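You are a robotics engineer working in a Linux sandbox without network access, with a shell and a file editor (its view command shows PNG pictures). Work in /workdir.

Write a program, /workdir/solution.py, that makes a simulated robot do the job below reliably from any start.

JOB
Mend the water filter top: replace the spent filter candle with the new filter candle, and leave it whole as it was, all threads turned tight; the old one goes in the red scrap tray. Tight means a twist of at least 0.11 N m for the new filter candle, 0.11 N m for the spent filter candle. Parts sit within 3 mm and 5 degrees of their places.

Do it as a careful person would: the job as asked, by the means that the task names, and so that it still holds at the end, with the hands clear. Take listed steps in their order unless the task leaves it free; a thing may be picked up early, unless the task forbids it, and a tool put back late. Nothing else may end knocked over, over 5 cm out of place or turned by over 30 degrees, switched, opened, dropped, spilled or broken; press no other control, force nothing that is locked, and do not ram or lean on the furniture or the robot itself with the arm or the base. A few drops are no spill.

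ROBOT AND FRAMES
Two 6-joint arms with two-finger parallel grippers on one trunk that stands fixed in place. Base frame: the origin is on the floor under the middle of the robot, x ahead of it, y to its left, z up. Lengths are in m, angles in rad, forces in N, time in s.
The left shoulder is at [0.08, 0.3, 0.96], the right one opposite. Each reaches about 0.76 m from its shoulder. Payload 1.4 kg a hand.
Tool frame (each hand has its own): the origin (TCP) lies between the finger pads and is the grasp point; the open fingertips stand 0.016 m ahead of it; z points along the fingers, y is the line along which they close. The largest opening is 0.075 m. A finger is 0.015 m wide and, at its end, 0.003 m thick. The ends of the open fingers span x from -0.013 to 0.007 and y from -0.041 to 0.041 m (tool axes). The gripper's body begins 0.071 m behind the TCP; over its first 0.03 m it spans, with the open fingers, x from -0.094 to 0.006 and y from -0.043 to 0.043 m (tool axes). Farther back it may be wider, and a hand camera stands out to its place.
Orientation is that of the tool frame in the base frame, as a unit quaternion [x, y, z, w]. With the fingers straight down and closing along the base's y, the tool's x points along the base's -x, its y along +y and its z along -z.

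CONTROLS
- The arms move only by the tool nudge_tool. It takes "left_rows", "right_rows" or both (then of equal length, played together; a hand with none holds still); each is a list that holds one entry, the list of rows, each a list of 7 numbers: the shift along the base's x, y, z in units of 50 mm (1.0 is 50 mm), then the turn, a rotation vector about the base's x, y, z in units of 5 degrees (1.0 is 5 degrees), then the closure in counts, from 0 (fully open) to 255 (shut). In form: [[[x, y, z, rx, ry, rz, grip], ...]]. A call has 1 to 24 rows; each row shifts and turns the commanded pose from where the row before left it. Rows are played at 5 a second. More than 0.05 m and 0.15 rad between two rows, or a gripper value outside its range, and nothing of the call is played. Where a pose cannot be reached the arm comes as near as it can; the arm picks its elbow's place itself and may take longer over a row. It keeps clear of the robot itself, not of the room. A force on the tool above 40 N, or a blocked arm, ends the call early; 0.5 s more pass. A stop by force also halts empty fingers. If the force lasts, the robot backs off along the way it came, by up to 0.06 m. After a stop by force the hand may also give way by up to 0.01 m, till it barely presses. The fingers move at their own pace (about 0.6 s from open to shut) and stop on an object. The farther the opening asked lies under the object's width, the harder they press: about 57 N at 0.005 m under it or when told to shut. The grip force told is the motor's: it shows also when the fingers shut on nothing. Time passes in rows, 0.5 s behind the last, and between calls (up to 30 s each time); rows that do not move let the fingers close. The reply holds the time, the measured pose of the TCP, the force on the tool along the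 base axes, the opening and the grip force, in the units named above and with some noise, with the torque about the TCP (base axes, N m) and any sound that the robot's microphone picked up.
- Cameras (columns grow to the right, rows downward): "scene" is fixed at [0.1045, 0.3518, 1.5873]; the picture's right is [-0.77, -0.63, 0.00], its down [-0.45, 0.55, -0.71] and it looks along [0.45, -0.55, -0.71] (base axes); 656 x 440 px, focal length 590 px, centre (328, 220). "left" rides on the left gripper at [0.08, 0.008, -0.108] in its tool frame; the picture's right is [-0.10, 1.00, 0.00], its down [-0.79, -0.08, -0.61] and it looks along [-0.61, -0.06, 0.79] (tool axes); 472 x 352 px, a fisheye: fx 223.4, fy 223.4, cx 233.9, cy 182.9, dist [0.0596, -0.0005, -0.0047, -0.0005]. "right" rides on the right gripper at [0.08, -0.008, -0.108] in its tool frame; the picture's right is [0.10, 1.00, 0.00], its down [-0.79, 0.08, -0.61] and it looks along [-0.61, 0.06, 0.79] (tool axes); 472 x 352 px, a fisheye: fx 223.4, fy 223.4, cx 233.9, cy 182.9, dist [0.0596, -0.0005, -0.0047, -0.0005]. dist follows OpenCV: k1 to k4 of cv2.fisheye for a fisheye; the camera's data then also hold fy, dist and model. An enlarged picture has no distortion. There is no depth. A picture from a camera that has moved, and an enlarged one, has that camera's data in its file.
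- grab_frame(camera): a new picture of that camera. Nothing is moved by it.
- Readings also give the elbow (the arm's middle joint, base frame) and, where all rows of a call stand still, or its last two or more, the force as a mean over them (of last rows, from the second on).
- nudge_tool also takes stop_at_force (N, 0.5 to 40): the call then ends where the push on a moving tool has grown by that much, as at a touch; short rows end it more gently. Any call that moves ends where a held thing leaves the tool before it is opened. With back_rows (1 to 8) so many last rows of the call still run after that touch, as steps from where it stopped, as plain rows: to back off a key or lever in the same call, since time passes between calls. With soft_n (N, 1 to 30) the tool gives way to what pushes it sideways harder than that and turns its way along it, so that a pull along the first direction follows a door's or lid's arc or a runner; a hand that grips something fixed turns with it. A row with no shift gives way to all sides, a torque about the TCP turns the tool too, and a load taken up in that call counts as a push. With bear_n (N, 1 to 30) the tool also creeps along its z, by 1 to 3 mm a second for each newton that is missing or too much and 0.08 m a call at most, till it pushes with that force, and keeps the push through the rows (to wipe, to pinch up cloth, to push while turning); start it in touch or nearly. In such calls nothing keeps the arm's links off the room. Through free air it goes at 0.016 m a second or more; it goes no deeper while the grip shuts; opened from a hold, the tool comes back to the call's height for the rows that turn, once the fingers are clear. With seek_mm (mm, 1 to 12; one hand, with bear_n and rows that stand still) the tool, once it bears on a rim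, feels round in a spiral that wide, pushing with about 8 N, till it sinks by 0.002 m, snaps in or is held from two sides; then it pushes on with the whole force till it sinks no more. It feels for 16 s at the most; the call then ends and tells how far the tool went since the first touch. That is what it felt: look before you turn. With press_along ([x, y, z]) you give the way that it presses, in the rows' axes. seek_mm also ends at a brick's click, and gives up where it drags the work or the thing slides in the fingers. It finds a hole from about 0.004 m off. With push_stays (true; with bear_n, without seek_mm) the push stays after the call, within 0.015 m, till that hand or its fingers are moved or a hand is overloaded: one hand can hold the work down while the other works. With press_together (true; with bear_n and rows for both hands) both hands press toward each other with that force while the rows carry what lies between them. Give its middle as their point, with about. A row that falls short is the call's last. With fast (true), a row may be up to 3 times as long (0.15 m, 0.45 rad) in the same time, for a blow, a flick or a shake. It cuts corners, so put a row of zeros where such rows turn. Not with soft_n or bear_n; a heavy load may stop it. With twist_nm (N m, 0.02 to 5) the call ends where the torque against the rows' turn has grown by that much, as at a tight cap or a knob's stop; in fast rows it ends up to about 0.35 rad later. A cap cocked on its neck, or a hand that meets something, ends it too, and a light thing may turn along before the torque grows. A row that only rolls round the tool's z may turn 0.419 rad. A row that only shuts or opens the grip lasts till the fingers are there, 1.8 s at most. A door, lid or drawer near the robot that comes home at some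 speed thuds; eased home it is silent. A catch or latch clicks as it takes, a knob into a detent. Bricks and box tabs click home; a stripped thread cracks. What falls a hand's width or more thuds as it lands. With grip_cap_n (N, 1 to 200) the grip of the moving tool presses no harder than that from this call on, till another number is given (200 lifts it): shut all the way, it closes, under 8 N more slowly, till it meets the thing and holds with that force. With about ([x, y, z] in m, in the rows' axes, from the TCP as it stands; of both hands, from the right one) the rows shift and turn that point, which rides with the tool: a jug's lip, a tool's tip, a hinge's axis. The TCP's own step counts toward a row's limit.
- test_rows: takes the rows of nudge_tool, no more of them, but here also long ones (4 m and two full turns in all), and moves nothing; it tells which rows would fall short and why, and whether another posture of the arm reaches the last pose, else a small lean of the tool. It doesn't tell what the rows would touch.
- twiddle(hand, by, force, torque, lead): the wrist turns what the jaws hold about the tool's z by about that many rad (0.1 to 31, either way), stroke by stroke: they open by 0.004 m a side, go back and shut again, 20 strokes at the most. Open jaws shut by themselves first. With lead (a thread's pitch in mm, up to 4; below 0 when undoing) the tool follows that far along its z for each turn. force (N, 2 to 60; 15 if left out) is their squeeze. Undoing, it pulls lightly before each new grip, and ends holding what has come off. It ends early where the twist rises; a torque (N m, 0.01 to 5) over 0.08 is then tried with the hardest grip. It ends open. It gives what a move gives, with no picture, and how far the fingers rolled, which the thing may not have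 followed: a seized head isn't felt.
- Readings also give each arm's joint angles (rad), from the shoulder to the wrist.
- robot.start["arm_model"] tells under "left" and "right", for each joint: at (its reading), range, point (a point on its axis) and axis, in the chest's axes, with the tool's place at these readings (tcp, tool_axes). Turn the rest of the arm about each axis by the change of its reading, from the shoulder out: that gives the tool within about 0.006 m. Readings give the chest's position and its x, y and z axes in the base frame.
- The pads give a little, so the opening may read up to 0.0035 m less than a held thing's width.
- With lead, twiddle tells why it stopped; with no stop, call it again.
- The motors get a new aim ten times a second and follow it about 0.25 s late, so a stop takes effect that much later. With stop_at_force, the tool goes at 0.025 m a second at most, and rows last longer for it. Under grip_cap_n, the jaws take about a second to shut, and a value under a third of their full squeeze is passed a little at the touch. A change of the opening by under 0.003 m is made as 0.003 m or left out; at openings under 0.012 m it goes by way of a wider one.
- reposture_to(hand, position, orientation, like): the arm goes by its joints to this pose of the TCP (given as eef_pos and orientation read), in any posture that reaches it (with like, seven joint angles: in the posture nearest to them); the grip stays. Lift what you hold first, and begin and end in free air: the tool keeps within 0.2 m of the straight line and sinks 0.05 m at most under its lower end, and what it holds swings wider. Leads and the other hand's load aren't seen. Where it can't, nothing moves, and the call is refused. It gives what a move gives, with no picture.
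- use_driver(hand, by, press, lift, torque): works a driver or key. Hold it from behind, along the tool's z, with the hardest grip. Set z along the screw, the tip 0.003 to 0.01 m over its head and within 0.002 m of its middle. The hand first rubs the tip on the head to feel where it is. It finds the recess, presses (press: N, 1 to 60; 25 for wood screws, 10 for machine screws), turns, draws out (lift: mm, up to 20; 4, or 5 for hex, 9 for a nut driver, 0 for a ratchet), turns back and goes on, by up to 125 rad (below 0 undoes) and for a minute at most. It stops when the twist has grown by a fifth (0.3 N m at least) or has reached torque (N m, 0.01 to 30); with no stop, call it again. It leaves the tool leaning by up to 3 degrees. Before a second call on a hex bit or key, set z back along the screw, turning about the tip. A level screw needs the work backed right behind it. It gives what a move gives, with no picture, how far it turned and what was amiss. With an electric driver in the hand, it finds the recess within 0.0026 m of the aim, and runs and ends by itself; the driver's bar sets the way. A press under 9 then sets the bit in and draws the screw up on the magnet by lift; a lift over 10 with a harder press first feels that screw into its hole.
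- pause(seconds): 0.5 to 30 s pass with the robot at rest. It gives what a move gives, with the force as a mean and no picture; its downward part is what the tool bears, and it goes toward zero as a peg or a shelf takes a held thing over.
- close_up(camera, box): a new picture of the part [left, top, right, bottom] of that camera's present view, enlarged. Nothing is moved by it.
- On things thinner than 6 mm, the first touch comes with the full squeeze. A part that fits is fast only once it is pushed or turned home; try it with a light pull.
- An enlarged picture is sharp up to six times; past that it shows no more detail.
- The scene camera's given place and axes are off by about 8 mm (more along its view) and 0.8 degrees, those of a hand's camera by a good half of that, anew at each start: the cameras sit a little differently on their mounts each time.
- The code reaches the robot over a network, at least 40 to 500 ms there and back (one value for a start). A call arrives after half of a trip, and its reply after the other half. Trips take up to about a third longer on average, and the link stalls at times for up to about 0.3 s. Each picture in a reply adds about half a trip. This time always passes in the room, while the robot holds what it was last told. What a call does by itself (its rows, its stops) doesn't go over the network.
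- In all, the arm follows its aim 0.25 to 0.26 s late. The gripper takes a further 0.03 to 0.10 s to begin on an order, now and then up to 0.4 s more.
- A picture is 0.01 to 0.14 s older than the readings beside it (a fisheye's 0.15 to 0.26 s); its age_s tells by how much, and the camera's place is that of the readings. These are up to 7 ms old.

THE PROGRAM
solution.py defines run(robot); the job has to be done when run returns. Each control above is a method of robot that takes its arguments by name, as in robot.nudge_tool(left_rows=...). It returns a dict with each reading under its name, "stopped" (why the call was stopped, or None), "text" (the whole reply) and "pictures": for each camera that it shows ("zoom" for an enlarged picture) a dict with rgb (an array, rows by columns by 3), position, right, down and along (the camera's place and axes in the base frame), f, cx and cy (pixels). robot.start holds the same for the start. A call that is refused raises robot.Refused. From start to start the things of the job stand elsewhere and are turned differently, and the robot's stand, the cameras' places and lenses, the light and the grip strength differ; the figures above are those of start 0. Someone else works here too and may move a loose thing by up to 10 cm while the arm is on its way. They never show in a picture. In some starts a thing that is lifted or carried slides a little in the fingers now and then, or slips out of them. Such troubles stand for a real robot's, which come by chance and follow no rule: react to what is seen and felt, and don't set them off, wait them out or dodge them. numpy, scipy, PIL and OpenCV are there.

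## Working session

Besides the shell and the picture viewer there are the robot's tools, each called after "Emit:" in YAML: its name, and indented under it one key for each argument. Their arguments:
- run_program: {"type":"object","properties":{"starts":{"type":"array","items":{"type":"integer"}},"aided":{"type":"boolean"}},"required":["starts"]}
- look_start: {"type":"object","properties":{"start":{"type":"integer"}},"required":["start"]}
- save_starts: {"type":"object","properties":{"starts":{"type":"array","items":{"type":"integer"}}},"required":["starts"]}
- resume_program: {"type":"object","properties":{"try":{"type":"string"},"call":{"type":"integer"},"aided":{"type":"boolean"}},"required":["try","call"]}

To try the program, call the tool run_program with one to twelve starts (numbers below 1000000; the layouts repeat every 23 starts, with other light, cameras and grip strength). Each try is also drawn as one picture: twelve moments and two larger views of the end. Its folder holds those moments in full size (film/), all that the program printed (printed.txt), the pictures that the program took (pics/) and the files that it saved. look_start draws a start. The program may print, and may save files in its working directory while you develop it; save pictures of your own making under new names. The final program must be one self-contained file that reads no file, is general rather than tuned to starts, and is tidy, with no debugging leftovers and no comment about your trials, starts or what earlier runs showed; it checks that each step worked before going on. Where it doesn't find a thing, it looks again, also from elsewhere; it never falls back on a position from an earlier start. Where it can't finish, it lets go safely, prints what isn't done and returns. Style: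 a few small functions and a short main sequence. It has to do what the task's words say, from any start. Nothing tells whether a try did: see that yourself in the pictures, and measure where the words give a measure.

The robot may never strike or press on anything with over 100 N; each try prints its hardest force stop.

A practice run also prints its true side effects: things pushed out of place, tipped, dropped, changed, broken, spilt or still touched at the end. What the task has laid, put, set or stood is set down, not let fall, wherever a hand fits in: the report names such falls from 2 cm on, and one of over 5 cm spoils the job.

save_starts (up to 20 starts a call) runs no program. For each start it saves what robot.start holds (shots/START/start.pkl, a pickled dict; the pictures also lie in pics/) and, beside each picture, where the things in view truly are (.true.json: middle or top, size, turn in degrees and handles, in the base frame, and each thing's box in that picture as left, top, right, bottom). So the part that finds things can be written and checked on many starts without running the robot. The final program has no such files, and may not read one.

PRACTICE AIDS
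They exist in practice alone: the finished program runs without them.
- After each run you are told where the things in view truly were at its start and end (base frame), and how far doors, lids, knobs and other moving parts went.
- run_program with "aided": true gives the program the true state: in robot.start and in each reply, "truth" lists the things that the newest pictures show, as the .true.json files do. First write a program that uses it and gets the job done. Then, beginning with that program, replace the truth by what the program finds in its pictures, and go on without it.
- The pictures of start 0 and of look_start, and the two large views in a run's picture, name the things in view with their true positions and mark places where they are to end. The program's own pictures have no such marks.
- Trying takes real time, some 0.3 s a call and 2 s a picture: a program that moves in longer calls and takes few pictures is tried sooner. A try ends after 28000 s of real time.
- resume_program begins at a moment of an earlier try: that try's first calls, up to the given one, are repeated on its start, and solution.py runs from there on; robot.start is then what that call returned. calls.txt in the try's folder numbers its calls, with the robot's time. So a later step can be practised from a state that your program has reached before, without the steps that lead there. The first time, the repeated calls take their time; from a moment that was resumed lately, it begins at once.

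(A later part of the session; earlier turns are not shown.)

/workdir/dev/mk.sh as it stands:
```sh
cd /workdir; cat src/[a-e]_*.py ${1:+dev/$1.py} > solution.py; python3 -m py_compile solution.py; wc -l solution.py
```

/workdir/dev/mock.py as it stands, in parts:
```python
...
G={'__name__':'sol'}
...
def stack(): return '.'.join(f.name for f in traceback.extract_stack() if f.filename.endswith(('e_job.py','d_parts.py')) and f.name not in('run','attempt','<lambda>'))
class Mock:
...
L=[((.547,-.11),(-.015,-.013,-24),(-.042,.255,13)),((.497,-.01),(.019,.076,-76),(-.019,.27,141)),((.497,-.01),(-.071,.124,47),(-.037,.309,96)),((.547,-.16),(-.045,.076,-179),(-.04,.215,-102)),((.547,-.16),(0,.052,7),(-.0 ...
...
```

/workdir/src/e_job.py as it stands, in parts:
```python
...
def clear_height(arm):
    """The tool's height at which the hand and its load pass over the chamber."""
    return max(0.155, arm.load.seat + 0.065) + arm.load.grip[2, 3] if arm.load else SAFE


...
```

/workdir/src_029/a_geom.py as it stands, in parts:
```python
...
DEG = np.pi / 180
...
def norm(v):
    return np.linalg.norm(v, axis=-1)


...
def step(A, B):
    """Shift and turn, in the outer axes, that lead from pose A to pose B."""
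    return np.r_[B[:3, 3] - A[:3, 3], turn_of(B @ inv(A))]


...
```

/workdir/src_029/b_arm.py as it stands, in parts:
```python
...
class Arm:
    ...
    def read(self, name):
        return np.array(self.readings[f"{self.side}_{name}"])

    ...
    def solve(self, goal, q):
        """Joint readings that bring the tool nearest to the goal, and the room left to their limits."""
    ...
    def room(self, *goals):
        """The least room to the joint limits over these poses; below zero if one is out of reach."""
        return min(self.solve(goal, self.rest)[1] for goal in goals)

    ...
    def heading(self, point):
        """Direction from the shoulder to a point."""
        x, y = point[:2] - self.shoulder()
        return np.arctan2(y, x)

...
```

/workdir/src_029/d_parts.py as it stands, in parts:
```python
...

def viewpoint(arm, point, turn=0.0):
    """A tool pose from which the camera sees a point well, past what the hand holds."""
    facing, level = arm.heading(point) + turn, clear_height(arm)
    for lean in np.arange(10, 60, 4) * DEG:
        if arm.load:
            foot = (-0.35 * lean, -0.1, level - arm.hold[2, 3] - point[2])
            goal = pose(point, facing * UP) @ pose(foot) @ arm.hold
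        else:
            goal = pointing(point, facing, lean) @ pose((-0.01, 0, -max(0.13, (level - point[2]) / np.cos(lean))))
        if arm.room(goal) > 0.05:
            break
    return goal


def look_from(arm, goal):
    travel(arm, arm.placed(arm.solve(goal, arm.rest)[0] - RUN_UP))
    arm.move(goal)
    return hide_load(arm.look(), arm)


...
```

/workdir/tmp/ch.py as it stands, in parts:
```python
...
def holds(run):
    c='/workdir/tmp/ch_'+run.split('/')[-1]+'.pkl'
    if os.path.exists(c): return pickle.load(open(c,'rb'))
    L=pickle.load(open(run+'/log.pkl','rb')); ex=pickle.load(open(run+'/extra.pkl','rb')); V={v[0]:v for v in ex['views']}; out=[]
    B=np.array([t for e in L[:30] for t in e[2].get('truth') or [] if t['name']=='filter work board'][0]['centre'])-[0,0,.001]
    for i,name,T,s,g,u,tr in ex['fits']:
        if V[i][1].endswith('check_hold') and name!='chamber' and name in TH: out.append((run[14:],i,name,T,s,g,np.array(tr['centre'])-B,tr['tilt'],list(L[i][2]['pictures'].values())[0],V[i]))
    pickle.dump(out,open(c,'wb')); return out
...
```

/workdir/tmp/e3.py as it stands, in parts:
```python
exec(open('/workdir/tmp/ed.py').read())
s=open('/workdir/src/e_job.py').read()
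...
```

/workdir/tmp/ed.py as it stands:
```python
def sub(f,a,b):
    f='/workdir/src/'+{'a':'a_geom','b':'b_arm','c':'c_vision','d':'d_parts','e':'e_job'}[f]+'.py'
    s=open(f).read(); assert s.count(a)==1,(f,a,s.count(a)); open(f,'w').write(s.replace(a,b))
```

```bash
cd /workdir && cat dev/mock.py
```

```text
import sys,pickle,json,glob,os
import numpy as np
from scipy.spatial.transform import Rotation
G={'__name__':'sol'}
for f in sorted(glob.glob('/workdir/src/[a-e]_*.py')): exec(compile(open(f).read(),f,'exec'),G)
globals().update({k:v for k,v in G.items() if k[0]!='_' and k!='run'})
import traceback; np.set_printoptions(suppress=True)
G['FRICTION']=FRICTION*0; G['STIFFNESS']=np.array([1e6]*5+[10])
class Refused(Exception): pass
def hand(gap):
    P=[]
    for s in(1,-1):
        for t in np.linspace(0,1,12):
            for x in np.linspace(.006,-.005-.06*t,5):
                for y in (gap/2,gap/2+.003+.033*t*t): P.append([x,s*y,.016-.087*t])
    P+=[[x,y,z] for x in np.linspace(-.094,.006,10) for y in np.linspace(-.043,.043,7) for z in(-.071,-.1)]
    P+=[[x,y,z] for x in(.02,.04,.06,.08,.1) for y in(-.02,.02) for z in(-.1,-.13)]
    P+=[[-.044+.035*np.cos(a),.035*np.sin(a),z] for a in np.arange(0,6.2,1) for z in(-.13,-.17,-.22)]
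    return np.array(P)
def stack(): return '.'.join(f.name for f in traceback.extract_stack() if f.filename.endswith(('e_job.py','d_parts.py')) and f.name not in('run','attempt','<lambda>'))
class Mock:
    Refused=Refused
    def __init__(s,B,tray,new):
        s.start=pickle.load(open('/workdir/shots/0/start.pkl','rb')); s.st={k:v for k,v in s.start.items() if k not in('pictures','arm_model')}; s.B=np.r_[B,.747]
        s.a={h:Arm(s,h,s.st) for h in('left','right')}
        for a in s.a.values(): a.errors[6:]=-s.B; a.held=None
        s.w={CHAMBER:pose((0,-.2,0)),TRAY:pose((*tray[:2],0),tray[2]*DEG*UP),FRESH:resting(np.r_[new[:2],0],new[2]*DEG) if len(new)<4 else resting(np.r_[new[:2],-.012],new[2]*DEG,new[3]*DEG)}
        for p in(LID,DISH,CAGE,SPENT): s.w[p]=pose((0,-.2,p.seat))
        s.thread={SPENT:1080.}; s.notes={}; s.n=0; s.tm={}; s.t1=0; s.pics=0
    def note(s,k,v):
        k=stack()+' '+k; s.notes[k]=max(s.notes.get(k,0),v)
    def nudge_tool(s,**kw):
        s.n+=1
        for h,a in s.a.items():
            if h+'_rows' not in kw: continue
            rows=kw[h+'_rows'][0]; assert 1<=len(rows)<=24
            for k,r in enumerate(rows):
                d=np.array(r[:6])*np.repeat([.05,np.radians(5)],3)
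                if np.linalg.norm(d[:3])>.05 or np.linalg.norm(d[3:])>.15: raise Refused(f'row {k+1}')
                a.command=stepped(a.command,d); before=a.where(); goal=pose(-s.B)@a.command; p=a.held
                if p and p in s.thread:
                    s.thread[p]-=step(before,goal)[5]/DEG
                    if s.thread[p]<0 and p is SPENT: del s.thread[p]
                    else: goal[2,3]=before[2,3]
                elif p:
                    c=goal@a.H; low=p.seat+.006*(p is FRESH) if norm(c[:2,3]-[0,-.2])<.02 else -.012*(abs(c[1,3])>.44)
                    if c[2,2]>.8 and c[2,3]<low: goal[2,3]+=low-c[2,3]
                q,room=a.solve(goal,a.joints())
                if room<-1e-3: s.note('short',-room)
                s.st[h+'_torque']=[0,0,.04+.35*(p is FRESH and s.thread.get(p,0)>1080)]
                T=a.chain(q)[0]; s.st[h+'_joint angles']=list(np.insert(q,2,0)); s.st[h+'_eef_pos']=list(T[:3,3]); s.st[h+'_orientation']=list(Rotation.from_matrix(T[:3,:3]).as_quat())
                gap=.075*(1-r[6]/255); W=a.where()
                if gap<.01 and not p:
                    for t,P in s.w.items():
                        c=apply(inv(P)@W@inv(PAD),np.zeros(3))
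                        if isinstance(t,Part) and t.width and norm(c[:2])<.005 and (abs(c[2]-t.grip[2,3]+.008)<.005 or t in(FRESH,SPENT) and .025<c[2]<.06): a.held=p=t; a.H=inv(W)@P
                if gap>.01: a.held=p=None
                if p:
                    gap=p.width; s.w[p]=W@a.H
                    if p is FRESH and p not in s.thread and norm(s.w[p][:3,3]-[0,-.2,.0135])<.01: s.thread[p]=0
                s.st[h+'_finger_gap']=gap; s.st['time_s']+=.2
                P=apply(W,hand(gap))
                if p: P=np.vstack([P,apply(s.w[p],np.vstack([circle(*c,np.arange(12)*np.pi/6) for c in p.corners]))]); 
                n=len(hand(gap))
                r_=norm(P[:,:2]-[0,-.2]); m=(abs(r_-.084)<.005)&(P[:,2]<.126)
                if p in(LID,DISH) and norm(s.w[p][:2,3]-[0,-.2])<.006: m[n:]=0
                if m.any(): s.note('rim',.126-P[m,2].min())
                m=(P[:,0]>.18)&(abs(P[:,1])<.22)&(P[:,2]<.26)
                if m.any(): s.note('leaflet',P[m,0].max()-.18)
                m=(P[:,1]>.49+np.maximum(.078-P[:,2],0)*.15)&(P[:,2]<.085)&(P[:,0]>-.09)
                if m.any(): s.note('basket',np.minimum(P[m,1]-.49,.085-P[m,2]).max())
                zz=P[:n,2]+.012*(off_board(P[:n])>0)
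                if zz.min()<.002: s.note('floor',.002-zz.min())
                for t in(LID,DISH,CAGE,SPENT):
                    if t is p or t.name in CUR: continue
                    c=apply(inv(s.w[t]),P); m=(norm(c[:,:2])<t.radius+.003)&(c[:,2]>0)&(c[:,2]<t.height+.003)
                    if m.any() and norm(s.w[t][:2,3]-W[:2,3])>.03: s.note('hit '+t.name,t.height+.003-c[m,2].min())
                o=s.a['left' if h=='right' else 'right']; Q=apply(o.where(),hand(o.gap()))
                if norm(o.where()[:3,3]-W[:3,3])<.4:
                    from scipy.spatial.distance import cdist
                    d=cdist(P[:n],Q).min()
                    if d<.015: s.note('hands',.015-d)
        s.st['time_s']+=.8; k=stack().split('.')[0]; s.tm[k]=s.tm.get(k,0)+s.st['time_s']-s.t1; s.t1=s.st['time_s']
        s.st['right_contact_force']=[0,0,-7 if s.a['right'].held in s.thread else -1]
        return dict(s.st,pictures={},stopped=None,text='')
    def grab_frame(s,camera): s.pics+=1; return {'pictures':{camera:s.start['pictures'][camera]},'stopped':None}
    def pause(s,**kw): s.st['time_s']+=1; return dict(s.st,pictures={},text='',stopped=None)
CUR=[]
def true_pose(thing,guess):
    T=M.w[thing]
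    if thing is TRAY: return T
    return min((T@pose(turn=a*DEG*UP) for a in range(0,360,1)),key=lambda A:-np.trace(A[:3,:3].T@guess[:3,:3]))
def vis(view,thing,T):
    S=inv(view.camera)@T; o=thing.outline(inv(S)[:3,3]); f=view.sees(view.pixels(apply(S,o[:,:3]))).mean()
    if f<.5: M.note('unseen '+thing.name,1-f)
    return f
def m_refine(view,thing,guess,doubt=None,reaches=None): T=true_pose(thing,guess); vis(view,thing,T); return T,.9
def m_search(view,thing,guesses):
    g=max(guesses,key=lambda g:g[:3,2]@M.w[thing][:3,2]); T=true_pose(thing,g); return T,.9*(vis(view,thing,T)>.25)
def m_board(arm,view): arm.errors=np.r_[np.zeros(6),-M.B]
_ws=G['whitest_spot']
def m_white(arm):
    c=apply(M.w[FRESH],MIDDLE); seen=[]
    old=View.whiteness
    def w(v,pts):
        px=v.pixels(apply(inv(v.camera),c+square(1,.025))); seen.append(v.sees(px).mean()); return old(v,pts)
    View.whiteness=w; _ws(arm); View.whiteness=old
    if max(seen)<.9: M.note('white unseen',1-max(seen))
    return c*[1,1,0]
G.update(whitest_spot=m_white,other_candle=lambda *a:False,refine=m_refine,search=m_search,find_board=m_board,calibrate_mount=lambda a,v:True,calibrate_joints=lambda a,v:True)
L=[((.547,-.11),(-.015,-.013,-24),(-.042,.255,13)),((.497,-.01),(.019,.076,-76),(-.019,.27,141)),((.497,-.01),(-.071,.124,47),(-.037,.309,96)),((.547,-.16),(-.045,.076,-179),(-.04,.215,-102)),((.547,-.16),(0,.052,7),(-.022,.328,-118)),((.497,-.11),(-.087,.128,-80),(-.013,.308,-46)),((.547,-.16),(.049,.012,-164),(-.049,.277,-151)),((.397,-.06),(.034,.049,131),(.011,.326,-18)),((.497,-.16),(-.004,-.012,-158),(.005,.224,17)),((.547,-.11),(-.07,.114,139),(-.002,.27,94)),((.547,-.01),(.05,.13,0),(.03,.22,90))]
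L+=[((.447,-.11),(-.03,.112,54),(-.018,.343,8)),((.547,-.16),(0,.082,30),(-.042,.203,-77)),((.447,-.06),(-.131,.037,-43),(.042,.064,130)),((.447,-.06),(-.049,.162,-151),(-.017,.455,-145,72)),((.497,-.01),(-.097,.032,-63),(-.033,.268,-17)),((.497,-.11),(-.023,.022,-86),(.003,.226,-66)),((.497,-.01),(.026,.057,-19),(-.108,.423,103)),((.497,-.06),(-.058,.086,66),(.012,.267,22)),((.497,-.06),(-.129,.052,-152),(.022,.361,35)),((.547,-.06),(-.136,-.011,-43),(-.075,.159,168)),((.397,-.01),(-.048,.144,103),(.026,.317,0)),((.497,-.01),(.006,.019,9),(-.036,.25,-37))]
def fetch_only(M):
    readings,places=dict(M.start),{}
    right,left=arms=Arm(M,'right',readings),Arm(M,'left',readings)
    for a in arms: a.errors=a.known=np.r_[np.zeros(6),-M.B]
    M.w[SPENT]=resting(M.w[TRAY][:3,3]+.004*UP,np.pi/2,TIPPED); del M.thread[SPENT]
    for p,at in(LID,(-.14,-.54,-.012)),(DISH,(-.11,-.35,0)),(CAGE,(-.14,-.18,0)): M.w[p]=pose(at)
    places.update({p:M.w[p] for p in M.w if p is not FRESH})
    G['travel'](right,right.home(.12))
    old=G['pick']; picks=[]
    def pk(arm,part,at,grip,*a): picks.append('%s%d'%('F' if grip[2,0]>0 else 'S',np.degrees(np.arccos(-grip[2,2])))); return old(arm,part,at,grip,*a)
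    G['pick']=pk
    try: G['fetch'](left,places)
    except Trouble as t: print('FAIL',t)
    G['pick']=old; return picks
for i in sys.argv[1:]:
    if i[0]=='f':
        i=int(i[1:])
        if i<len(L): B,t,n=L[i]
        else:
            r=np.random.default_rng(i); B=(r.choice([.397,.447,.497,.547]),r.choice([-.01,-.06,-.11,-.16]))
            while 1:
                t=(r.uniform(-.14,.05),r.uniform(-.02,.17),r.uniform(0,180)); n=(r.uniform(-.12,.07),r.uniform(.03,.45),r.uniform(0,360))
                if np.hypot(t[0]-n[0],t[1]-n[1])>.125: break
        M=Mock(B,t,(n[0],n[1],n[2]+90,*n[3:])); p=fetch_only(M)
        print('==',i,np.round(B,2),np.round(t[:2],2),np.round(n,2),p,'time %.0f'%M.st['time_s'],{k:round(v,3) for k,v in M.notes.items()}); continue
    i=int(i); B,t,n=L[i]; M=Mock(B,t,(n[0],n[1],n[2]+90,*n[3:])); G['run'](M)
    print('==',i,'time %.0f'%M.st['time_s'],'calls',M.n,'pics',M.pics,{t.name[:5]:(T[:3,3]*1000).round().tolist() for t,T in M.w.items() if t not in(TRAY,CHAMBER)})
    if i==0: print({k:round(v) for k,v in M.tm.items()})
    for k,v in M.notes.items(): print('   ',k,'%.3f'%v)
```

```bash
cd /workdir && python3 - <<'E'
exec(open('/workdir/tmp/ed.py').read())
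sub('d', '''    """A tool pose from which the camera sees a point well, past what the hand holds."""
    facing, level = arm.heading(point) + turn, clear_height(arm)
    for lean in np.arange(10, 60, 4) * DEG:
''', '''    """A tool pose that shows a point well, past what the hand holds, and doesn't stretch the arm."""
    facing, level, options = arm.heading(point) + turn, clear_height(arm), []
    for lean in np.arange(10, 60, 2) * DEG:
''')
sub('d', '''        if arm.room(goal) > 0.05:
            break
    return goal
''', '''        options.append((min(arm.room(goal), 0.2) - 0.4 * lean, goal))
    return max(options, key=lambda option: option[0])[1]
''')
E
cat > dev/vp.py <<'E'
import sys,time
args=sys.argv[1:]; sys.argv=sys.argv[:1]
exec(open('/workdir/dev/mock.py').read())
s=open('/workdir/src_029/d_parts.py').read(); s=s[s.index('def viewpoint'):s.index('def look_from')].replace('def viewpoint','def old_vp'); exec(s,G)
new=G['viewpoint']
for i in map(int,args):
    out=[]
    def vp(arm,point,turn=0.):
        t0=time.time(); b=new(arm,point,turn); t0=time.time()-t0; a=G['old_vp'](arm,point,turn); f=lambda g:'%d/%.2f/%d'%(round(np.degrees(np.arccos(-g[2,2]))),arm.room(g),np.degrees(arm.solve(g,arm.rest)[0][2]))
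        st=stack().split('.')
        if norm(step(a,b)[:3])>.025 or arm.room(b)<.1 or arm.solve(b,arm.rest)[0][2]<.68: out.append(f'{st[0][:5]}.{st[-1][:5]}{"L" if arm.load else ""} {f(a)}>{f(b)} {norm(step(a,b)[:3])*1000:.0f}mm')
        TT.append(t0); return b
    G['viewpoint']=vp; TT=[]
    B,t,n=L[i]; M=Mock(B,t,(n[0],n[1],n[2]+90,*n[3:])); G['run'](M)
    print('==',i,B,'t %.2f'%np.mean(TT),' | '.join(dict.fromkeys(out)))
    for k,v in M.notes.items(): print('   ',k,'%.3f'%v)
E
(python3 dev/vp.py 3 6 20 21 > tmp/m0.txt 2>&1 &  python3 dev/vp.py 2 7 10 14 > tmp/m1.txt 2>&1; wait); cat tmp/m0.txt tmp/m1.txt
```

```text
== 3 (0.547, -0.16) t 0.14 
== 6 (0.547, -0.16) t 0.15 scrap.findL 20/0.22/38>20/0.22/38 0mm
    scrap.stand_in_tray.line_up unseen scrap tray 0.550
== 20 (0.547, -0.06) t 0.14 
    survey.find unseen scrap tray 0.644
== 21 (0.397, -0.01) t 0.13 
== 2 (0.497, -0.01) t 0.15 
    scrap.stand_in_tray.line_up unseen scrap tray 0.550
== 7 (0.397, -0.06) t 0.14 
== 10 (0.547, -0.01) t 0.15 surve.find 26/0.46/50>24/0.25/38 7mm | surve.find 34/0.22/36>34/0.22/36 0mm | scrap.findL 20/0.20/36>20/0.20/36 0mm | scrap.find 34/0.22/36>34/0.22/36 0mm
    scrap.stand_in_tray.find unseen scrap tray 0.512
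== 14 (0.447, -0.06) t 0.11 
    start_thread.hand_over.fetch.pick_lying.pick.close_on basket 0.001
    start_thread.hand_over.fetch.lay_down basket 0.002
```

```bash
cd /workdir && sed 's#/workdir/src/#/workdir/src_029/#' dev/mock.py > tmp/mock_old.py; (python3 tmp/mock_old.py 20 13 19 | cut -c1-100 > tmp/m0.txt 2>&1 &  python3 dev/mock.py 20 13 19 | cut -c1-100 > tmp/m1.txt 2>&1; wait); cat tmp/m0.txt; echo; cat tmp/m1.txt; grep "survey" runs/030_start204/dev.txt runs/030_start203/dev.txt | cut -c1-200
```

```text
== 20 time 622 calls 289 pics 58 {'new c': [-0.0, -200.0, 21.0], 'lid': [5.0, -199.0, 119.0], 'strai
    survey.find unseen scrap tray 0.644
== 13 time 629 calls 289 pics 58 {'new c': [-0.0, -200.0, 21.0], 'lid': [4.0, -199.0, 119.0], 'strai
== 19 time 669 calls 307 pics 63 {'new c': [-0.0, -200.0, 21.0], 'lid': [4.0, -199.0, 119.0], 'strai

== 20 time 658 calls 319 pics 58 {'new c': [-0.0, -200.0, 21.0], 'lid': [5.0, -199.0, 119.0], 'strai
    survey.find unseen scrap tray 0.644
== 13 time 665 calls 319 pics 58 {'new c': [0.0, -200.0, 21.0], 'lid': [4.0, -199.0, 119.0], 'strai'
== 19 time 703 calls 337 pics 63 {'new c': [-0.0, -200.0, 21.0], 'lid': [4.0, -199.0, 119.0], 'strai
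runs/030_start204/dev.txt:22 38 survey.find SEE scrap t 0.31 [-23.8  46.4  14.3] tilt [ 1.2 -0.7] T[-136.  -11.   15.] y-43 t0 
runs/030_start204/dev.txt:22 38 survey.find SEE scrap t 0.44 [-122.4  129.8   16.8] tilt [ 0.2 -1.4] T[-136.  -11.   15.] y-43 t0 
runs/030_start204/dev.txt:26 46 survey.find SEE scrap t 0.28 [-18.2  40.9  17.6] tilt [ 0.2 -1.2] T[-136.  -11.   15.] y-43 t0 
runs/030_start204/dev.txt:26 46 survey.find SEE scrap t 0.95 [-141.5   -2.7    6.3] tilt [0.3 0.8] T[-136.  -11.   15.] y-43 t0 
runs/030_start204/dev.txt:30 54 survey.find.find SEE scrap t 0.90 [-137.3   -7.2    5.9] tilt [ 0.  -0.7] T[-136.  -11.   15.] y-43 t0 
runs/030_start204/dev.txt:34 62 survey.find SEE lid 0.86 [   1.2 -197.3  142.7] tilt [-0.1 -0. ] T[   0. -200.  142.] y-90 t0 T[   0. -200.   61.] y-90 t0
runs/030_start203/dev.txt:22 33 survey.find SEE scrap t 0.23 [-23.  67.  10.] tilt [0.1 0.6] T[-129.   52.   15.] y-152 t0 
runs/030_start203/dev.txt:22 33 survey.find SEE scrap t 0.93 [-138.1   61.8   10.7] tilt [-0.2 -0.6] T[-129.   52.   15.] y-152 t0 
runs/030_start203/dev.txt:26 40 survey.find.find SEE scrap t 0.84 [-137.1   58.1    8.7] tilt [-4.6  1.6] T[-129.   52.   15.] y-152 t0 
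runs/030_start203/dev.txt:30 46 survey.find SEE lid 0.93 [   0.5 -196.4  143.4] tilt [0.2 0.4] T[   0. -200.  142.] y-90 t0 T[   0. -200.   61.] y-90 t0
```

```bash
cd /workdir && bash dev/mk.sh rec2
```

```text
1334 solution.py
```

Emit:
run_program:
  starts: [276,279,280,282,285,288,296,302,303,305,311,319]
  aided: true

```text
start 276: the program ran to its end; ended at 943 s after 582 calls; force stops 0; side effects: none; picture: runs/031_start276/film.png
truly, at the start (base frame, m): chamber lid middle [0.547, -0.31, 0.889], turned -90.0 degrees; new filter candle middle [0.505, 0.145, 0.774], turned 13.0 degrees; red scrap tray top [0.532, -0.123, 0.751], turned 66.0 degrees; filter chamber middle [0.547, -0.31, 0.808], turned -90.0 degrees; scrap tray middle [0.532, -0.123, 0.762], turned -24.0 degrees; filter work board middle [0.547, -0.11, 0.748], turned -90.0 degrees
truly, at the end (base frame, m): candle cage middle [0.541, -0.31, 0.804], turned -90.0 degrees; strainer dish middle [0.539, -0.31, 0.862], turned -91.0 degrees; chamber lid middle [0.541, -0.311, 0.889], turned -90.0 degrees; new filter candle middle [0.54, -0.31, 0.795], turned 94.0 degrees; spent filter candle middle [0.537, -0.123, 0.785], turned -65.0 degrees; red scrap tray top [0.532, -0.123, 0.751], turned 66.0 degrees; filter chamber middle [0.54, -0.31, 0.808], turned -89.0 degrees; scrap tray middle [0.532, -0.123, 0.762], turned -24.0 degrees; filter work board middle [0.547, -0.11, 0.748], turned -90.0 degrees
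calls 583 pictures 67 time 943.3 real 1941

start 279: the program ran to its end; ended at 812 s after 573 calls; force stops 0; side effects: none; picture: runs/031_start279/film.png
truly, at the start (base frame, m): chamber lid middle [0.547, -0.36, 0.889], turned -90.0 degrees; new filter candle middle [0.507, 0.055, 0.774], turned -102.0 degrees; red scrap tray top [0.502, -0.084, 0.751], turned -89.0 degrees; filter chamber middle [0.547, -0.36, 0.808], turned -90.0 degrees; scrap tray middle [0.502, -0.084, 0.762], turned -179.0 degrees; filter work board middle [0.547, -0.16, 0.748], turned -90.0 degrees; washing basket middle [0.62, 0.455, 0.78], turned 0.0 degrees; green school t-shirt middle [0.623, 0.461, 0.769], its own corners (two of the hem, then the upper outer ends) [[0.636, 0.428, 0.745], [0.64, 0.454, 0.74], [0.708, 0.519, 0.74], [0.521, 0.434, 0.74]], the middle of its top edge [0.605, 0.505, 0.741], 22% lying open
truly, at the end (base frame, m): candle cage middle [0.545, -0.357, 0.804], turned -90.0 degrees; strainer dish middle [0.545, -0.357, 0.862], turned -89.0 degrees; chamber lid middle [0.547, -0.358, 0.889], turned -89.0 degrees; new filter candle middle [0.545, -0.357, 0.795], turned 102.0 degrees; spent filter candle middle [0.502, -0.086, 0.785], turned -51.0 degrees; red scrap tray top [0.502, -0.084, 0.751], turned -89.0 degrees; filter chamber middle [0.545, -0.357, 0.808], turned -90.0 degrees; scrap tray middle [0.502, -0.084, 0.762], turned -179.0 degrees; filter work board middle [0.547, -0.16, 0.748], turned -90.0 degrees; washing basket middle [0.62, 0.455, 0.78], turned 0.0 degrees; green school t-shirt middle [0.623, 0.461, 0.769], its own corners (two of the hem, then the upper outer ends) [[0.636, 0.428, 0.745], [0.64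, 0.454, 0.74], [0.708, 0.519, 0.74], [0.521, 0.434, 0.74]], the middle of its top edge [0.605, 0.505, 0.741], 22% lying open
calls 574 pictures 65 time 812.0 real 1780

start 280: the program ran to its end; ended at 777 s after 520 calls; force stops 0; side effects: none; picture: runs/031_start280/film.png
truly, at the start (base frame, m): chamber lid middle [0.547, -0.36, 0.889], turned -90.0 degrees; new filter candle middle [0.525, 0.168, 0.774], turned -118.0 degrees; red scrap tray top [0.547, -0.108, 0.751], turned 97.0 degrees; filter chamber middle [0.547, -0.36, 0.808], turned -90.0 degrees; filter work board middle [0.547, -0.16, 0.748], turned -90.0 degrees; scrap tray middle [0.547, -0.108, 0.762], turned 7.0 degrees; washing basket middle [0.62, 0.455, 0.78], turned 0.0 degrees; green school t-shirt middle [0.623, 0.461, 0.769], its own corners (two of the hem, then the upper outer ends) [[0.636, 0.428, 0.745], [0.64, 0.454, 0.74], [0.708, 0.519, 0.74], [0.521, 0.434, 0.74]], the middle of its top edge [0.605, 0.505, 0.741], 22% lying open
truly, at the end (base frame, m): candle cage middle [0.547, -0.358, 0.804], turned -85.0 degrees; strainer dish middle [0.548, -0.359, 0.862], turned -89.0 degrees; chamber lid middle [0.547, -0.36, 0.889], turned -89.0 degrees; new filter candle middle [0.546, -0.358, 0.795], turned 106.0 degrees; spent filter candle middle [0.555, -0.102, 0.785], turned -56.0 degrees; red scrap tray top [0.547, -0.108, 0.751], turned 97.0 degrees; filter chamber middle [0.546, -0.358, 0.808], turned -91.0 degrees; filter work board middle [0.547, -0.16, 0.748], turned -90.0 degrees; scrap tray middle [0.547, -0.108, 0.762], turned 7.0 degrees; washing basket middle [0.62, 0.455, 0.78], turned 0.0 degrees; green school t-shirt middle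 [0.623, 0.461, 0.769], its own corners (two of the hem, then the upper outer ends) [[0.636, 0.428, 0.745], [0.64, 0.454, 0.74], [0.708, 0.519, 0.74], [0.521, 0.434, 0.74]], the middle of its top edge [0.605, 0.505, 0.741], 22% lying open
calls 521 pictures 61 time 776.9 real 1580

start 282: the program ran to its end; ended at 790 s after 545 calls; force stops 0; side effects: none; picture: runs/031_start282/film.png
truly, at the start (base frame, m): chamber lid middle [0.547, -0.36, 0.889], turned -90.0 degrees; new filter candle middle [0.498, 0.117, 0.774], turned -151.0 degrees; red scrap tray top [0.596, -0.148, 0.751], turned -74.0 degrees; filter chamber middle [0.547, -0.36, 0.808], turned -90.0 degrees; washing basket middle [0.62, 0.455, 0.78], turned 0.0 degrees; green school t-shirt middle [0.623, 0.461, 0.769], its own corners (two of the hem, then the upper outer ends) [[0.636, 0.428, 0.745], [0.64, 0.454, 0.74], [0.708, 0.519, 0.74], [0.521, 0.434, 0.74]], the middle of its top edge [0.605, 0.505, 0.741], 22% lying open
truly, at the end (base frame, m): candle cage middle [0.553, -0.359, 0.804], turned -87.0 degrees; strainer dish middle [0.552, -0.358, 0.862], turned -89.0 degrees; chamber lid middle [0.554, -0.359, 0.889], turned -89.0 degrees; new filter candle middle [0.552, -0.359, 0.795], turned 87.0 degrees; spent filter candle middle [0.596, -0.144, 0.785], turned -61.0 degrees; red scrap tray top [0.598, -0.148, 0.751], turned -74.0 degrees; filter chamber middle [0.552, -0.359, 0.808], turned -90.0 degrees; filter work board middle [0.547, -0.16, 0.748], turned -90.0 degrees; scrap tray middle [0.598, -0.148, 0.762], turned -164.0 degrees; washing basket middle [0.62, 0.455, 0.78], turned 0.0 degrees; green school t-shirt middle [0.623, 0.461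, 0.769], its own corners (two of the hem, then the upper outer ends) [[0.636, 0.428, 0.745], [0.64, 0.454, 0.74], [0.708, 0.519, 0.74], [0.521, 0.434, 0.74]], the middle of its top edge [0.605, 0.505, 0.741], 22% lying open
calls 546 pictures 63 time 789.9 real 1624

start 285: the program ran to its end; ended at 849 s after 564 calls; force stops 0; side effects: none; picture: runs/031_start285/film.png
truly, at the start (base frame, m): chamber lid middle [0.547, -0.31, 0.889], turned -90.0 degrees; new filter candle middle [0.545, 0.16, 0.774], turned 94.0 degrees; red scrap tray top [0.477, 0.004, 0.751], turned -131.0 degrees; filter chamber middle [0.547, -0.31, 0.808], turned -90.0 degrees; filter work board middle [0.547, -0.11, 0.748], turned -90.0 degrees; scrap tray middle [0.477, 0.004, 0.762], turned 139.0 degrees
truly, at the end (base frame, m): candle cage middle [0.538, -0.308, 0.804], turned -90.0 degrees; strainer dish middle [0.537, -0.307, 0.862], turned -90.0 degrees; chamber lid middle [0.539, -0.308, 0.889], turned -89.0 degrees; new filter candle middle [0.538, -0.307, 0.795], turned 114.0 degrees; spent filter candle middle [0.479, 0.006, 0.785], turned -54.0 degrees; red scrap tray top [0.477, 0.004, 0.751], turned -131.0 degrees; filter chamber middle [0.538, -0.307, 0.808], turned -92.0 degrees; filter work board middle [0.547, -0.11, 0.748], turned -90.0 degrees; scrap tray middle [0.477, 0.004, 0.762], turned 139.0 degrees
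calls 565 pictures 69 time 849.0 real 1743

start 288: the program ran to its end; ended at 749 s after 511 calls; force stops 0; side effects: none; picture: runs/031_start288/film.png
truly, at the start (base frame, m): chamber lid middle [0.547, -0.36, 0.889], turned -90.0 degrees; new filter candle middle [0.505, 0.043, 0.774], turned -77.0 degrees; red scrap tray top [0.546, -0.078, 0.751], turned 120.0 degrees; filter chamber middle [0.547, -0.36, 0.808], turned -90.0 degrees; filter work board middle [0.547, -0.16, 0.748], turned -90.0 degrees; washing basket middle [0.62, 0.455, 0.78], turned 0.0 degrees; green school t-shirt middle [0.623, 0.461, 0.769], its own corners (two of the hem, then the upper outer ends) [[0.636, 0.428, 0.745], [0.64, 0.454, 0.74], [0.708, 0.519, 0.74], [0.521, 0.434, 0.74]], the middle of its top edge [0.605, 0.505, 0.741], 22% lying open; scrap tray middle [0.546, -0.078, 0.762], turned 30.0 degrees
truly, at the end (base frame, m): candle cage middle [0.543, -0.356, 0.804], turned -86.0 degrees; strainer dish middle [0.542, -0.355, 0.862], turned -81.0 degrees; chamber lid middle [0.542, -0.357, 0.889], turned -88.0 degrees; new filter candle middle [0.543, -0.356, 0.795], turned 62.0 degrees; spent filter candle middle [0.554, -0.072, 0.785], turned -50.0 degrees; red scrap tray top [0.547, -0.078, 0.751], turned 120.0 degrees; filter chamber middle [0.543, -0.356, 0.808], turned -95.0 degrees; filter work board middle [0.547, -0.16, 0.748], turned -90.0 degrees; scrap tray middle [0.547, -0.078, 0.762], turned 30.0 degrees; washing basket middle [0.62, 0.455, 0.78], turned 0.0 degrees; green school t-shirt middle [0.623, 0.461, 0.769], its own corners (two of the hem, then the upper outer ends) [[0.636, 0.428, 0.745], [0.64, 0.454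, 0.74], [0.708, 0.519, 0.74], [0.521, 0.434, 0.74]], the middle of its top edge [0.605, 0.505, 0.741], 22% lying open
calls 512 pictures 60 time 748.6 real 1702

start 296: the program ran to its end; ended at 860 s after 570 calls; force stops 0; side effects: none; picture: runs/031_start296/film.png
truly, at the start (base frame, m): chamber lid middle [0.547, -0.26, 0.889], turned -90.0 degrees; new filter candle middle [0.472, 0.099, 0.774], turned 168.0 degrees; red scrap tray top [0.411, -0.071, 0.751], turned 47.0 degrees; filter chamber middle [0.547, -0.26, 0.808], turned -90.0 degrees; scrap tray middle [0.411, -0.071, 0.762], turned -43.0 degrees
truly, at the end (base frame, m): candle cage middle [0.548, -0.259, 0.804], turned -89.0 degrees; strainer dish middle [0.546, -0.259, 0.862], turned -90.0 degrees; chamber lid middle [0.548, -0.259, 0.889], turned -94.0 degrees; new filter candle middle [0.548, -0.259, 0.795], turned 115.0 degrees; spent filter candle middle [0.412, -0.072, 0.785], turned -66.0 degrees; red scrap tray top [0.412, -0.071, 0.751], turned 47.0 degrees; filter chamber middle [0.548, -0.259, 0.808], turned -90.0 degrees; scrap tray middle [0.412, -0.071, 0.762], turned -43.0 degrees
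the lid is not where it was
calls 571 pictures 69 time 859.9 real 1757

start 302: the program ran to its end; ended at 942 s after 518 calls; force stops 0; side effects: none; picture: runs/031_start302/film.png
truly, at the start (base frame, m): chamber lid middle [0.547, -0.36, 0.889], turned -90.0 degrees; new filter candle middle [0.507, 0.055, 0.774], turned -102.0 degrees; red scrap tray top [0.502, -0.084, 0.751], turned -89.0 degrees; filter chamber middle [0.547, -0.36, 0.808], turned -90.0 degrees; filter work board middle [0.547, -0.16, 0.748], turned -90.0 degrees; scrap tray middle [0.502, -0.084, 0.762], turned -179.0 degrees; washing basket middle [0.62, 0.455, 0.78], turned 0.0 degrees; green school t-shirt middle [0.623, 0.461, 0.769], its own corners (two of the hem, then the upper outer ends) [[0.636, 0.428, 0.745], [0.64, 0.454, 0.74], [0.708, 0.519, 0.74], [0.521, 0.434, 0.74]], the middle of its top edge [0.605, 0.505, 0.741], 22% lying open
truly, at the end (base frame, m): candle cage middle [0.544, -0.358, 0.804], turned -88.0 degrees; strainer dish middle [0.544, -0.358, 0.862], turned -89.0 degrees; chamber lid middle [0.545, -0.359, 0.889], turned -89.0 degrees; new filter candle middle [0.546, -0.358, 0.795], turned 103.0 degrees; spent filter candle middle [0.505, -0.084, 0.785], turned -54.0 degrees; red scrap tray top [0.502, -0.084, 0.751], turned -89.0 degrees; filter chamber middle [0.546, -0.358, 0.808], turned -90.0 degrees; scrap tray middle [0.502, -0.084, 0.762], turned -179.0 degrees; filter work board middle [0.547, -0.16, 0.748], turned -90.0 degrees; washing basket middle [0.62, 0.455, 0.78], turned 0.0 degrees; green school t-shirt middle [0.623, 0.461, 0.769], its own corners (two of the hem, then the upper outer ends) [[0.636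, 0.428, 0.745], [0.64, 0.454, 0.74], [0.708, 0.519, 0.74], [0.521, 0.434, 0.74]], the middle of its top edge [0.605, 0.505, 0.741], 22% lying open
calls 519 pictures 59 time 941.3 real 1832

start 303: the program ran to its end; ended at 883 s after 573 calls; force stops 0; side effects: none; picture: runs/031_start303/film.png
truly, at the start (base frame, m): chamber lid middle [0.547, -0.36, 0.889], turned -90.0 degrees; new filter candle middle [0.525, 0.168, 0.774], turned -118.0 degrees; red scrap tray top [0.547, -0.108, 0.751], turned 97.0 degrees; filter chamber middle [0.547, -0.36, 0.808], turned -90.0 degrees; filter work board middle [0.547, -0.16, 0.748], turned -90.0 degrees; washing basket middle [0.62, 0.455, 0.78], turned 0.0 degrees; green school t-shirt middle [0.623, 0.461, 0.769], its own corners (two of the hem, then the upper outer ends) [[0.636, 0.428, 0.745], [0.64, 0.454, 0.74], [0.708, 0.519, 0.74], [0.521, 0.434, 0.74]], the middle of its top edge [0.605, 0.505, 0.741], 22% lying open; scrap tray middle [0.547, -0.108, 0.762], turned 7.0 degrees
truly, at the end (base frame, m): candle cage middle [0.546, -0.355, 0.804], turned -90.0 degrees; strainer dish middle [0.543, -0.355, 0.862], turned -91.0 degrees; chamber lid middle [0.544, -0.357, 0.889], turned -90.0 degrees; new filter candle middle [0.545, -0.355, 0.795], turned 106.0 degrees; spent filter candle middle [0.555, -0.103, 0.785], turned -55.0 degrees; red scrap tray top [0.548, -0.108, 0.751], turned 97.0 degrees; filter chamber middle [0.545, -0.355, 0.808], turned -90.0 degrees; filter work board middle [0.547, -0.16, 0.748], turned -90.0 degrees; scrap tray middle [0.548, -0.108, 0.762], turned 7.0 degrees; washing basket middle [0.62, 0.455, 0.78], turned 0.0 degrees;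 green school t-shirt middle [0.623, 0.461, 0.769], its own corners (two of the hem, then the upper outer ends) [[0.636, 0.428, 0.745], [0.64, 0.454, 0.74], [0.708, 0.519, 0.74], [0.521, 0.434, 0.74]], the middle of its top edge [0.605, 0.505, 0.741], 22% lying open
calls 574 pictures 66 time 883.0 real 1823

start 305: the program ran to its end; ended at 821 s after 508 calls; force stops 0; side effects: none; picture: runs/031_start305/film.png
truly, at the start (base frame, m): chamber lid middle [0.547, -0.36, 0.889], turned -90.0 degrees; new filter candle middle [0.498, 0.117, 0.774], turned -151.0 degrees; red scrap tray top [0.596, -0.148, 0.751], turned -74.0 degrees; filter chamber middle [0.547, -0.36, 0.808], turned -90.0 degrees; filter work board middle [0.547, -0.16, 0.748], turned -90.0 degrees; washing basket middle [0.62, 0.455, 0.78], turned 0.0 degrees; green school t-shirt middle [0.623, 0.461, 0.769], its own corners (two of the hem, then the upper outer ends) [[0.636, 0.428, 0.745], [0.64, 0.454, 0.74], [0.708, 0.519, 0.74], [0.521, 0.434, 0.74]], the middle of its top edge [0.605, 0.505, 0.741], 22% lying open; scrap tray middle [0.596, -0.148, 0.762], turned -164.0 degrees
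truly, at the end (base frame, m): candle cage middle [0.55, -0.359, 0.804], turned -89.0 degrees; strainer dish middle [0.55, -0.358, 0.862], turned -88.0 degrees; chamber lid middle [0.55, -0.358, 0.889], turned -89.0 degrees; new filter candle middle [0.549, -0.358, 0.795], turned 88.0 degrees; spent filter candle middle [0.6, -0.146, 0.785], turned -66.0 degrees; red scrap tray top [0.597, -0.148, 0.751], turned -74.0 degrees; filter chamber middle [0.549, -0.358, 0.808], turned -94.0 degrees; filter work board middle [0.547, -0.16, 0.748], turned -90.0 degrees; scrap tray middle [0.597, -0.148, 0.762], turned -164.0 degrees; washing basket middle [0.62, 0.455, 0.78], turned 0.0 degrees; green school t-shirt middle [0.623, 0.461, 0.769], its own corners (two of the hem, then the upper outer ends) [[0.636, 0.428, 0.745], [0.64, 0.454, 0.74], [0.708, 0.519, 0.74], [0.521, 0.434, 0.74]], the middle of its top edge [0.605, 0.505, 0.741], 22% lying open
calls 509 pictures 58 time 820.5 real 1705

start 311: the program ran to its end; ended at 975 s after 564 calls; force stops 0; side effects: none; picture: runs/031_start311/film.png
truly, at the start (base frame, m): chamber lid middle [0.547, -0.36, 0.889], turned -90.0 degrees; new filter candle middle [0.505, 0.043, 0.774], turned -77.0 degrees; red scrap tray top [0.546, -0.078, 0.751], turned 120.0 degrees; filter chamber middle [0.547, -0.36, 0.808], turned -90.0 degrees; washing basket middle [0.62, 0.455, 0.78], turned 0.0 degrees; green school t-shirt middle [0.623, 0.461, 0.769], its own corners (two of the hem, then the upper outer ends) [[0.636, 0.428, 0.745], [0.64, 0.454, 0.74], [0.708, 0.519, 0.74], [0.521, 0.434, 0.74]], the middle of its top edge [0.605, 0.505, 0.741], 22% lying open; filter work board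 middle [0.547, -0.16, 0.748], turned -90.0 degrees
truly, at the end (base frame, m): candle cage middle [0.54, -0.355, 0.804], turned -88.0 degrees; strainer dish middle [0.539, -0.354, 0.862], turned -90.0 degrees; chamber lid middle [0.538, -0.356, 0.889], turned -88.0 degrees; new filter candle middle [0.54, -0.354, 0.795], turned 89.0 degrees; spent filter candle middle [0.544, -0.077, 0.785], turned -51.0 degrees; red scrap tray top [0.546, -0.078, 0.751], turned 120.0 degrees; filter chamber middle [0.54, -0.354, 0.808], turned -93.0 degrees; filter work board middle [0.547, -0.16, 0.748], turned -90.0 degrees; scrap tray middle [0.546, -0.078, 0.762], turned 30.0 degrees; washing basket middle [0.62, 0.455, 0.78], turned 0.0 degrees; green school t-shirt middle [0.623, 0.461, 0.769], its own corners (two of the hem, then the upper outer ends) [[0.636, 0.428, 0.745], [0.64, 0.454, 0.74], [0.708, 0.519, 0.74], [0.521, 0.434, 0.74]], the middle of its top edge [0.605, 0.505, 0.741], 22% lying open
calls 565 pictures 64 time 974.7 real 2025

start 319: the program ran to its end; ended at 1087 s after 434 calls; force stops 0; side effects: none; picture: runs/031_start319/film.png
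truly, at the start (base frame, m): chamber lid middle [0.547, -0.26, 0.889], turned -90.0 degrees; new filter candle middle [0.472, 0.099, 0.774], turned 168.0 degrees; red scrap tray top [0.411, -0.071, 0.751], turned 47.0 degrees; scrap tray middle [0.411, -0.071, 0.762], turned -43.0 degrees; filter chamber middle [0.547, -0.26, 0.808], turned -90.0 degrees; filter work board middle [0.547, -0.06, 0.748], turned -90.0 degrees
truly, at the end (base frame, m): candle cage middle [0.409, -0.26, 0.794], turned -88.0 degrees; strainer dish middle [0.437, -0.408, 0.757], turned -112.0 degrees; carbon cartridge middle [0.437, -0.409, 0.766], turned -111.0 degrees; chamber lid middle [0.406, -0.607, 0.76], turned -137.0 degrees; new filter candle middle [0.485, 0.063, 0.781], turned -132.0 degrees; spent filter candle middle [0.414, -0.069, 0.785], turned -59.0 degrees; red scrap tray top [0.411, -0.071, 0.751], turned 47.0 degrees; filter chamber middle [0.546, -0.255, 0.808], turned -86.0 degrees; scrap tray middle [0.411, -0.071, 0.762], turned -43.0 degrees
stopped in row 6 (left hand): the held thing left the tool; the commanded pose is now the measured one
the new candle is not to be found
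the new candle is not to be found
the new candle is not to be found
the new candle is not to be found
Stopped: the new candle is not to be found. Not done: fit the new candle; screw it tight; put back the cage; put back the dish; put back the lid
calls 435 pictures 86 time 1086.5 real 2563
```

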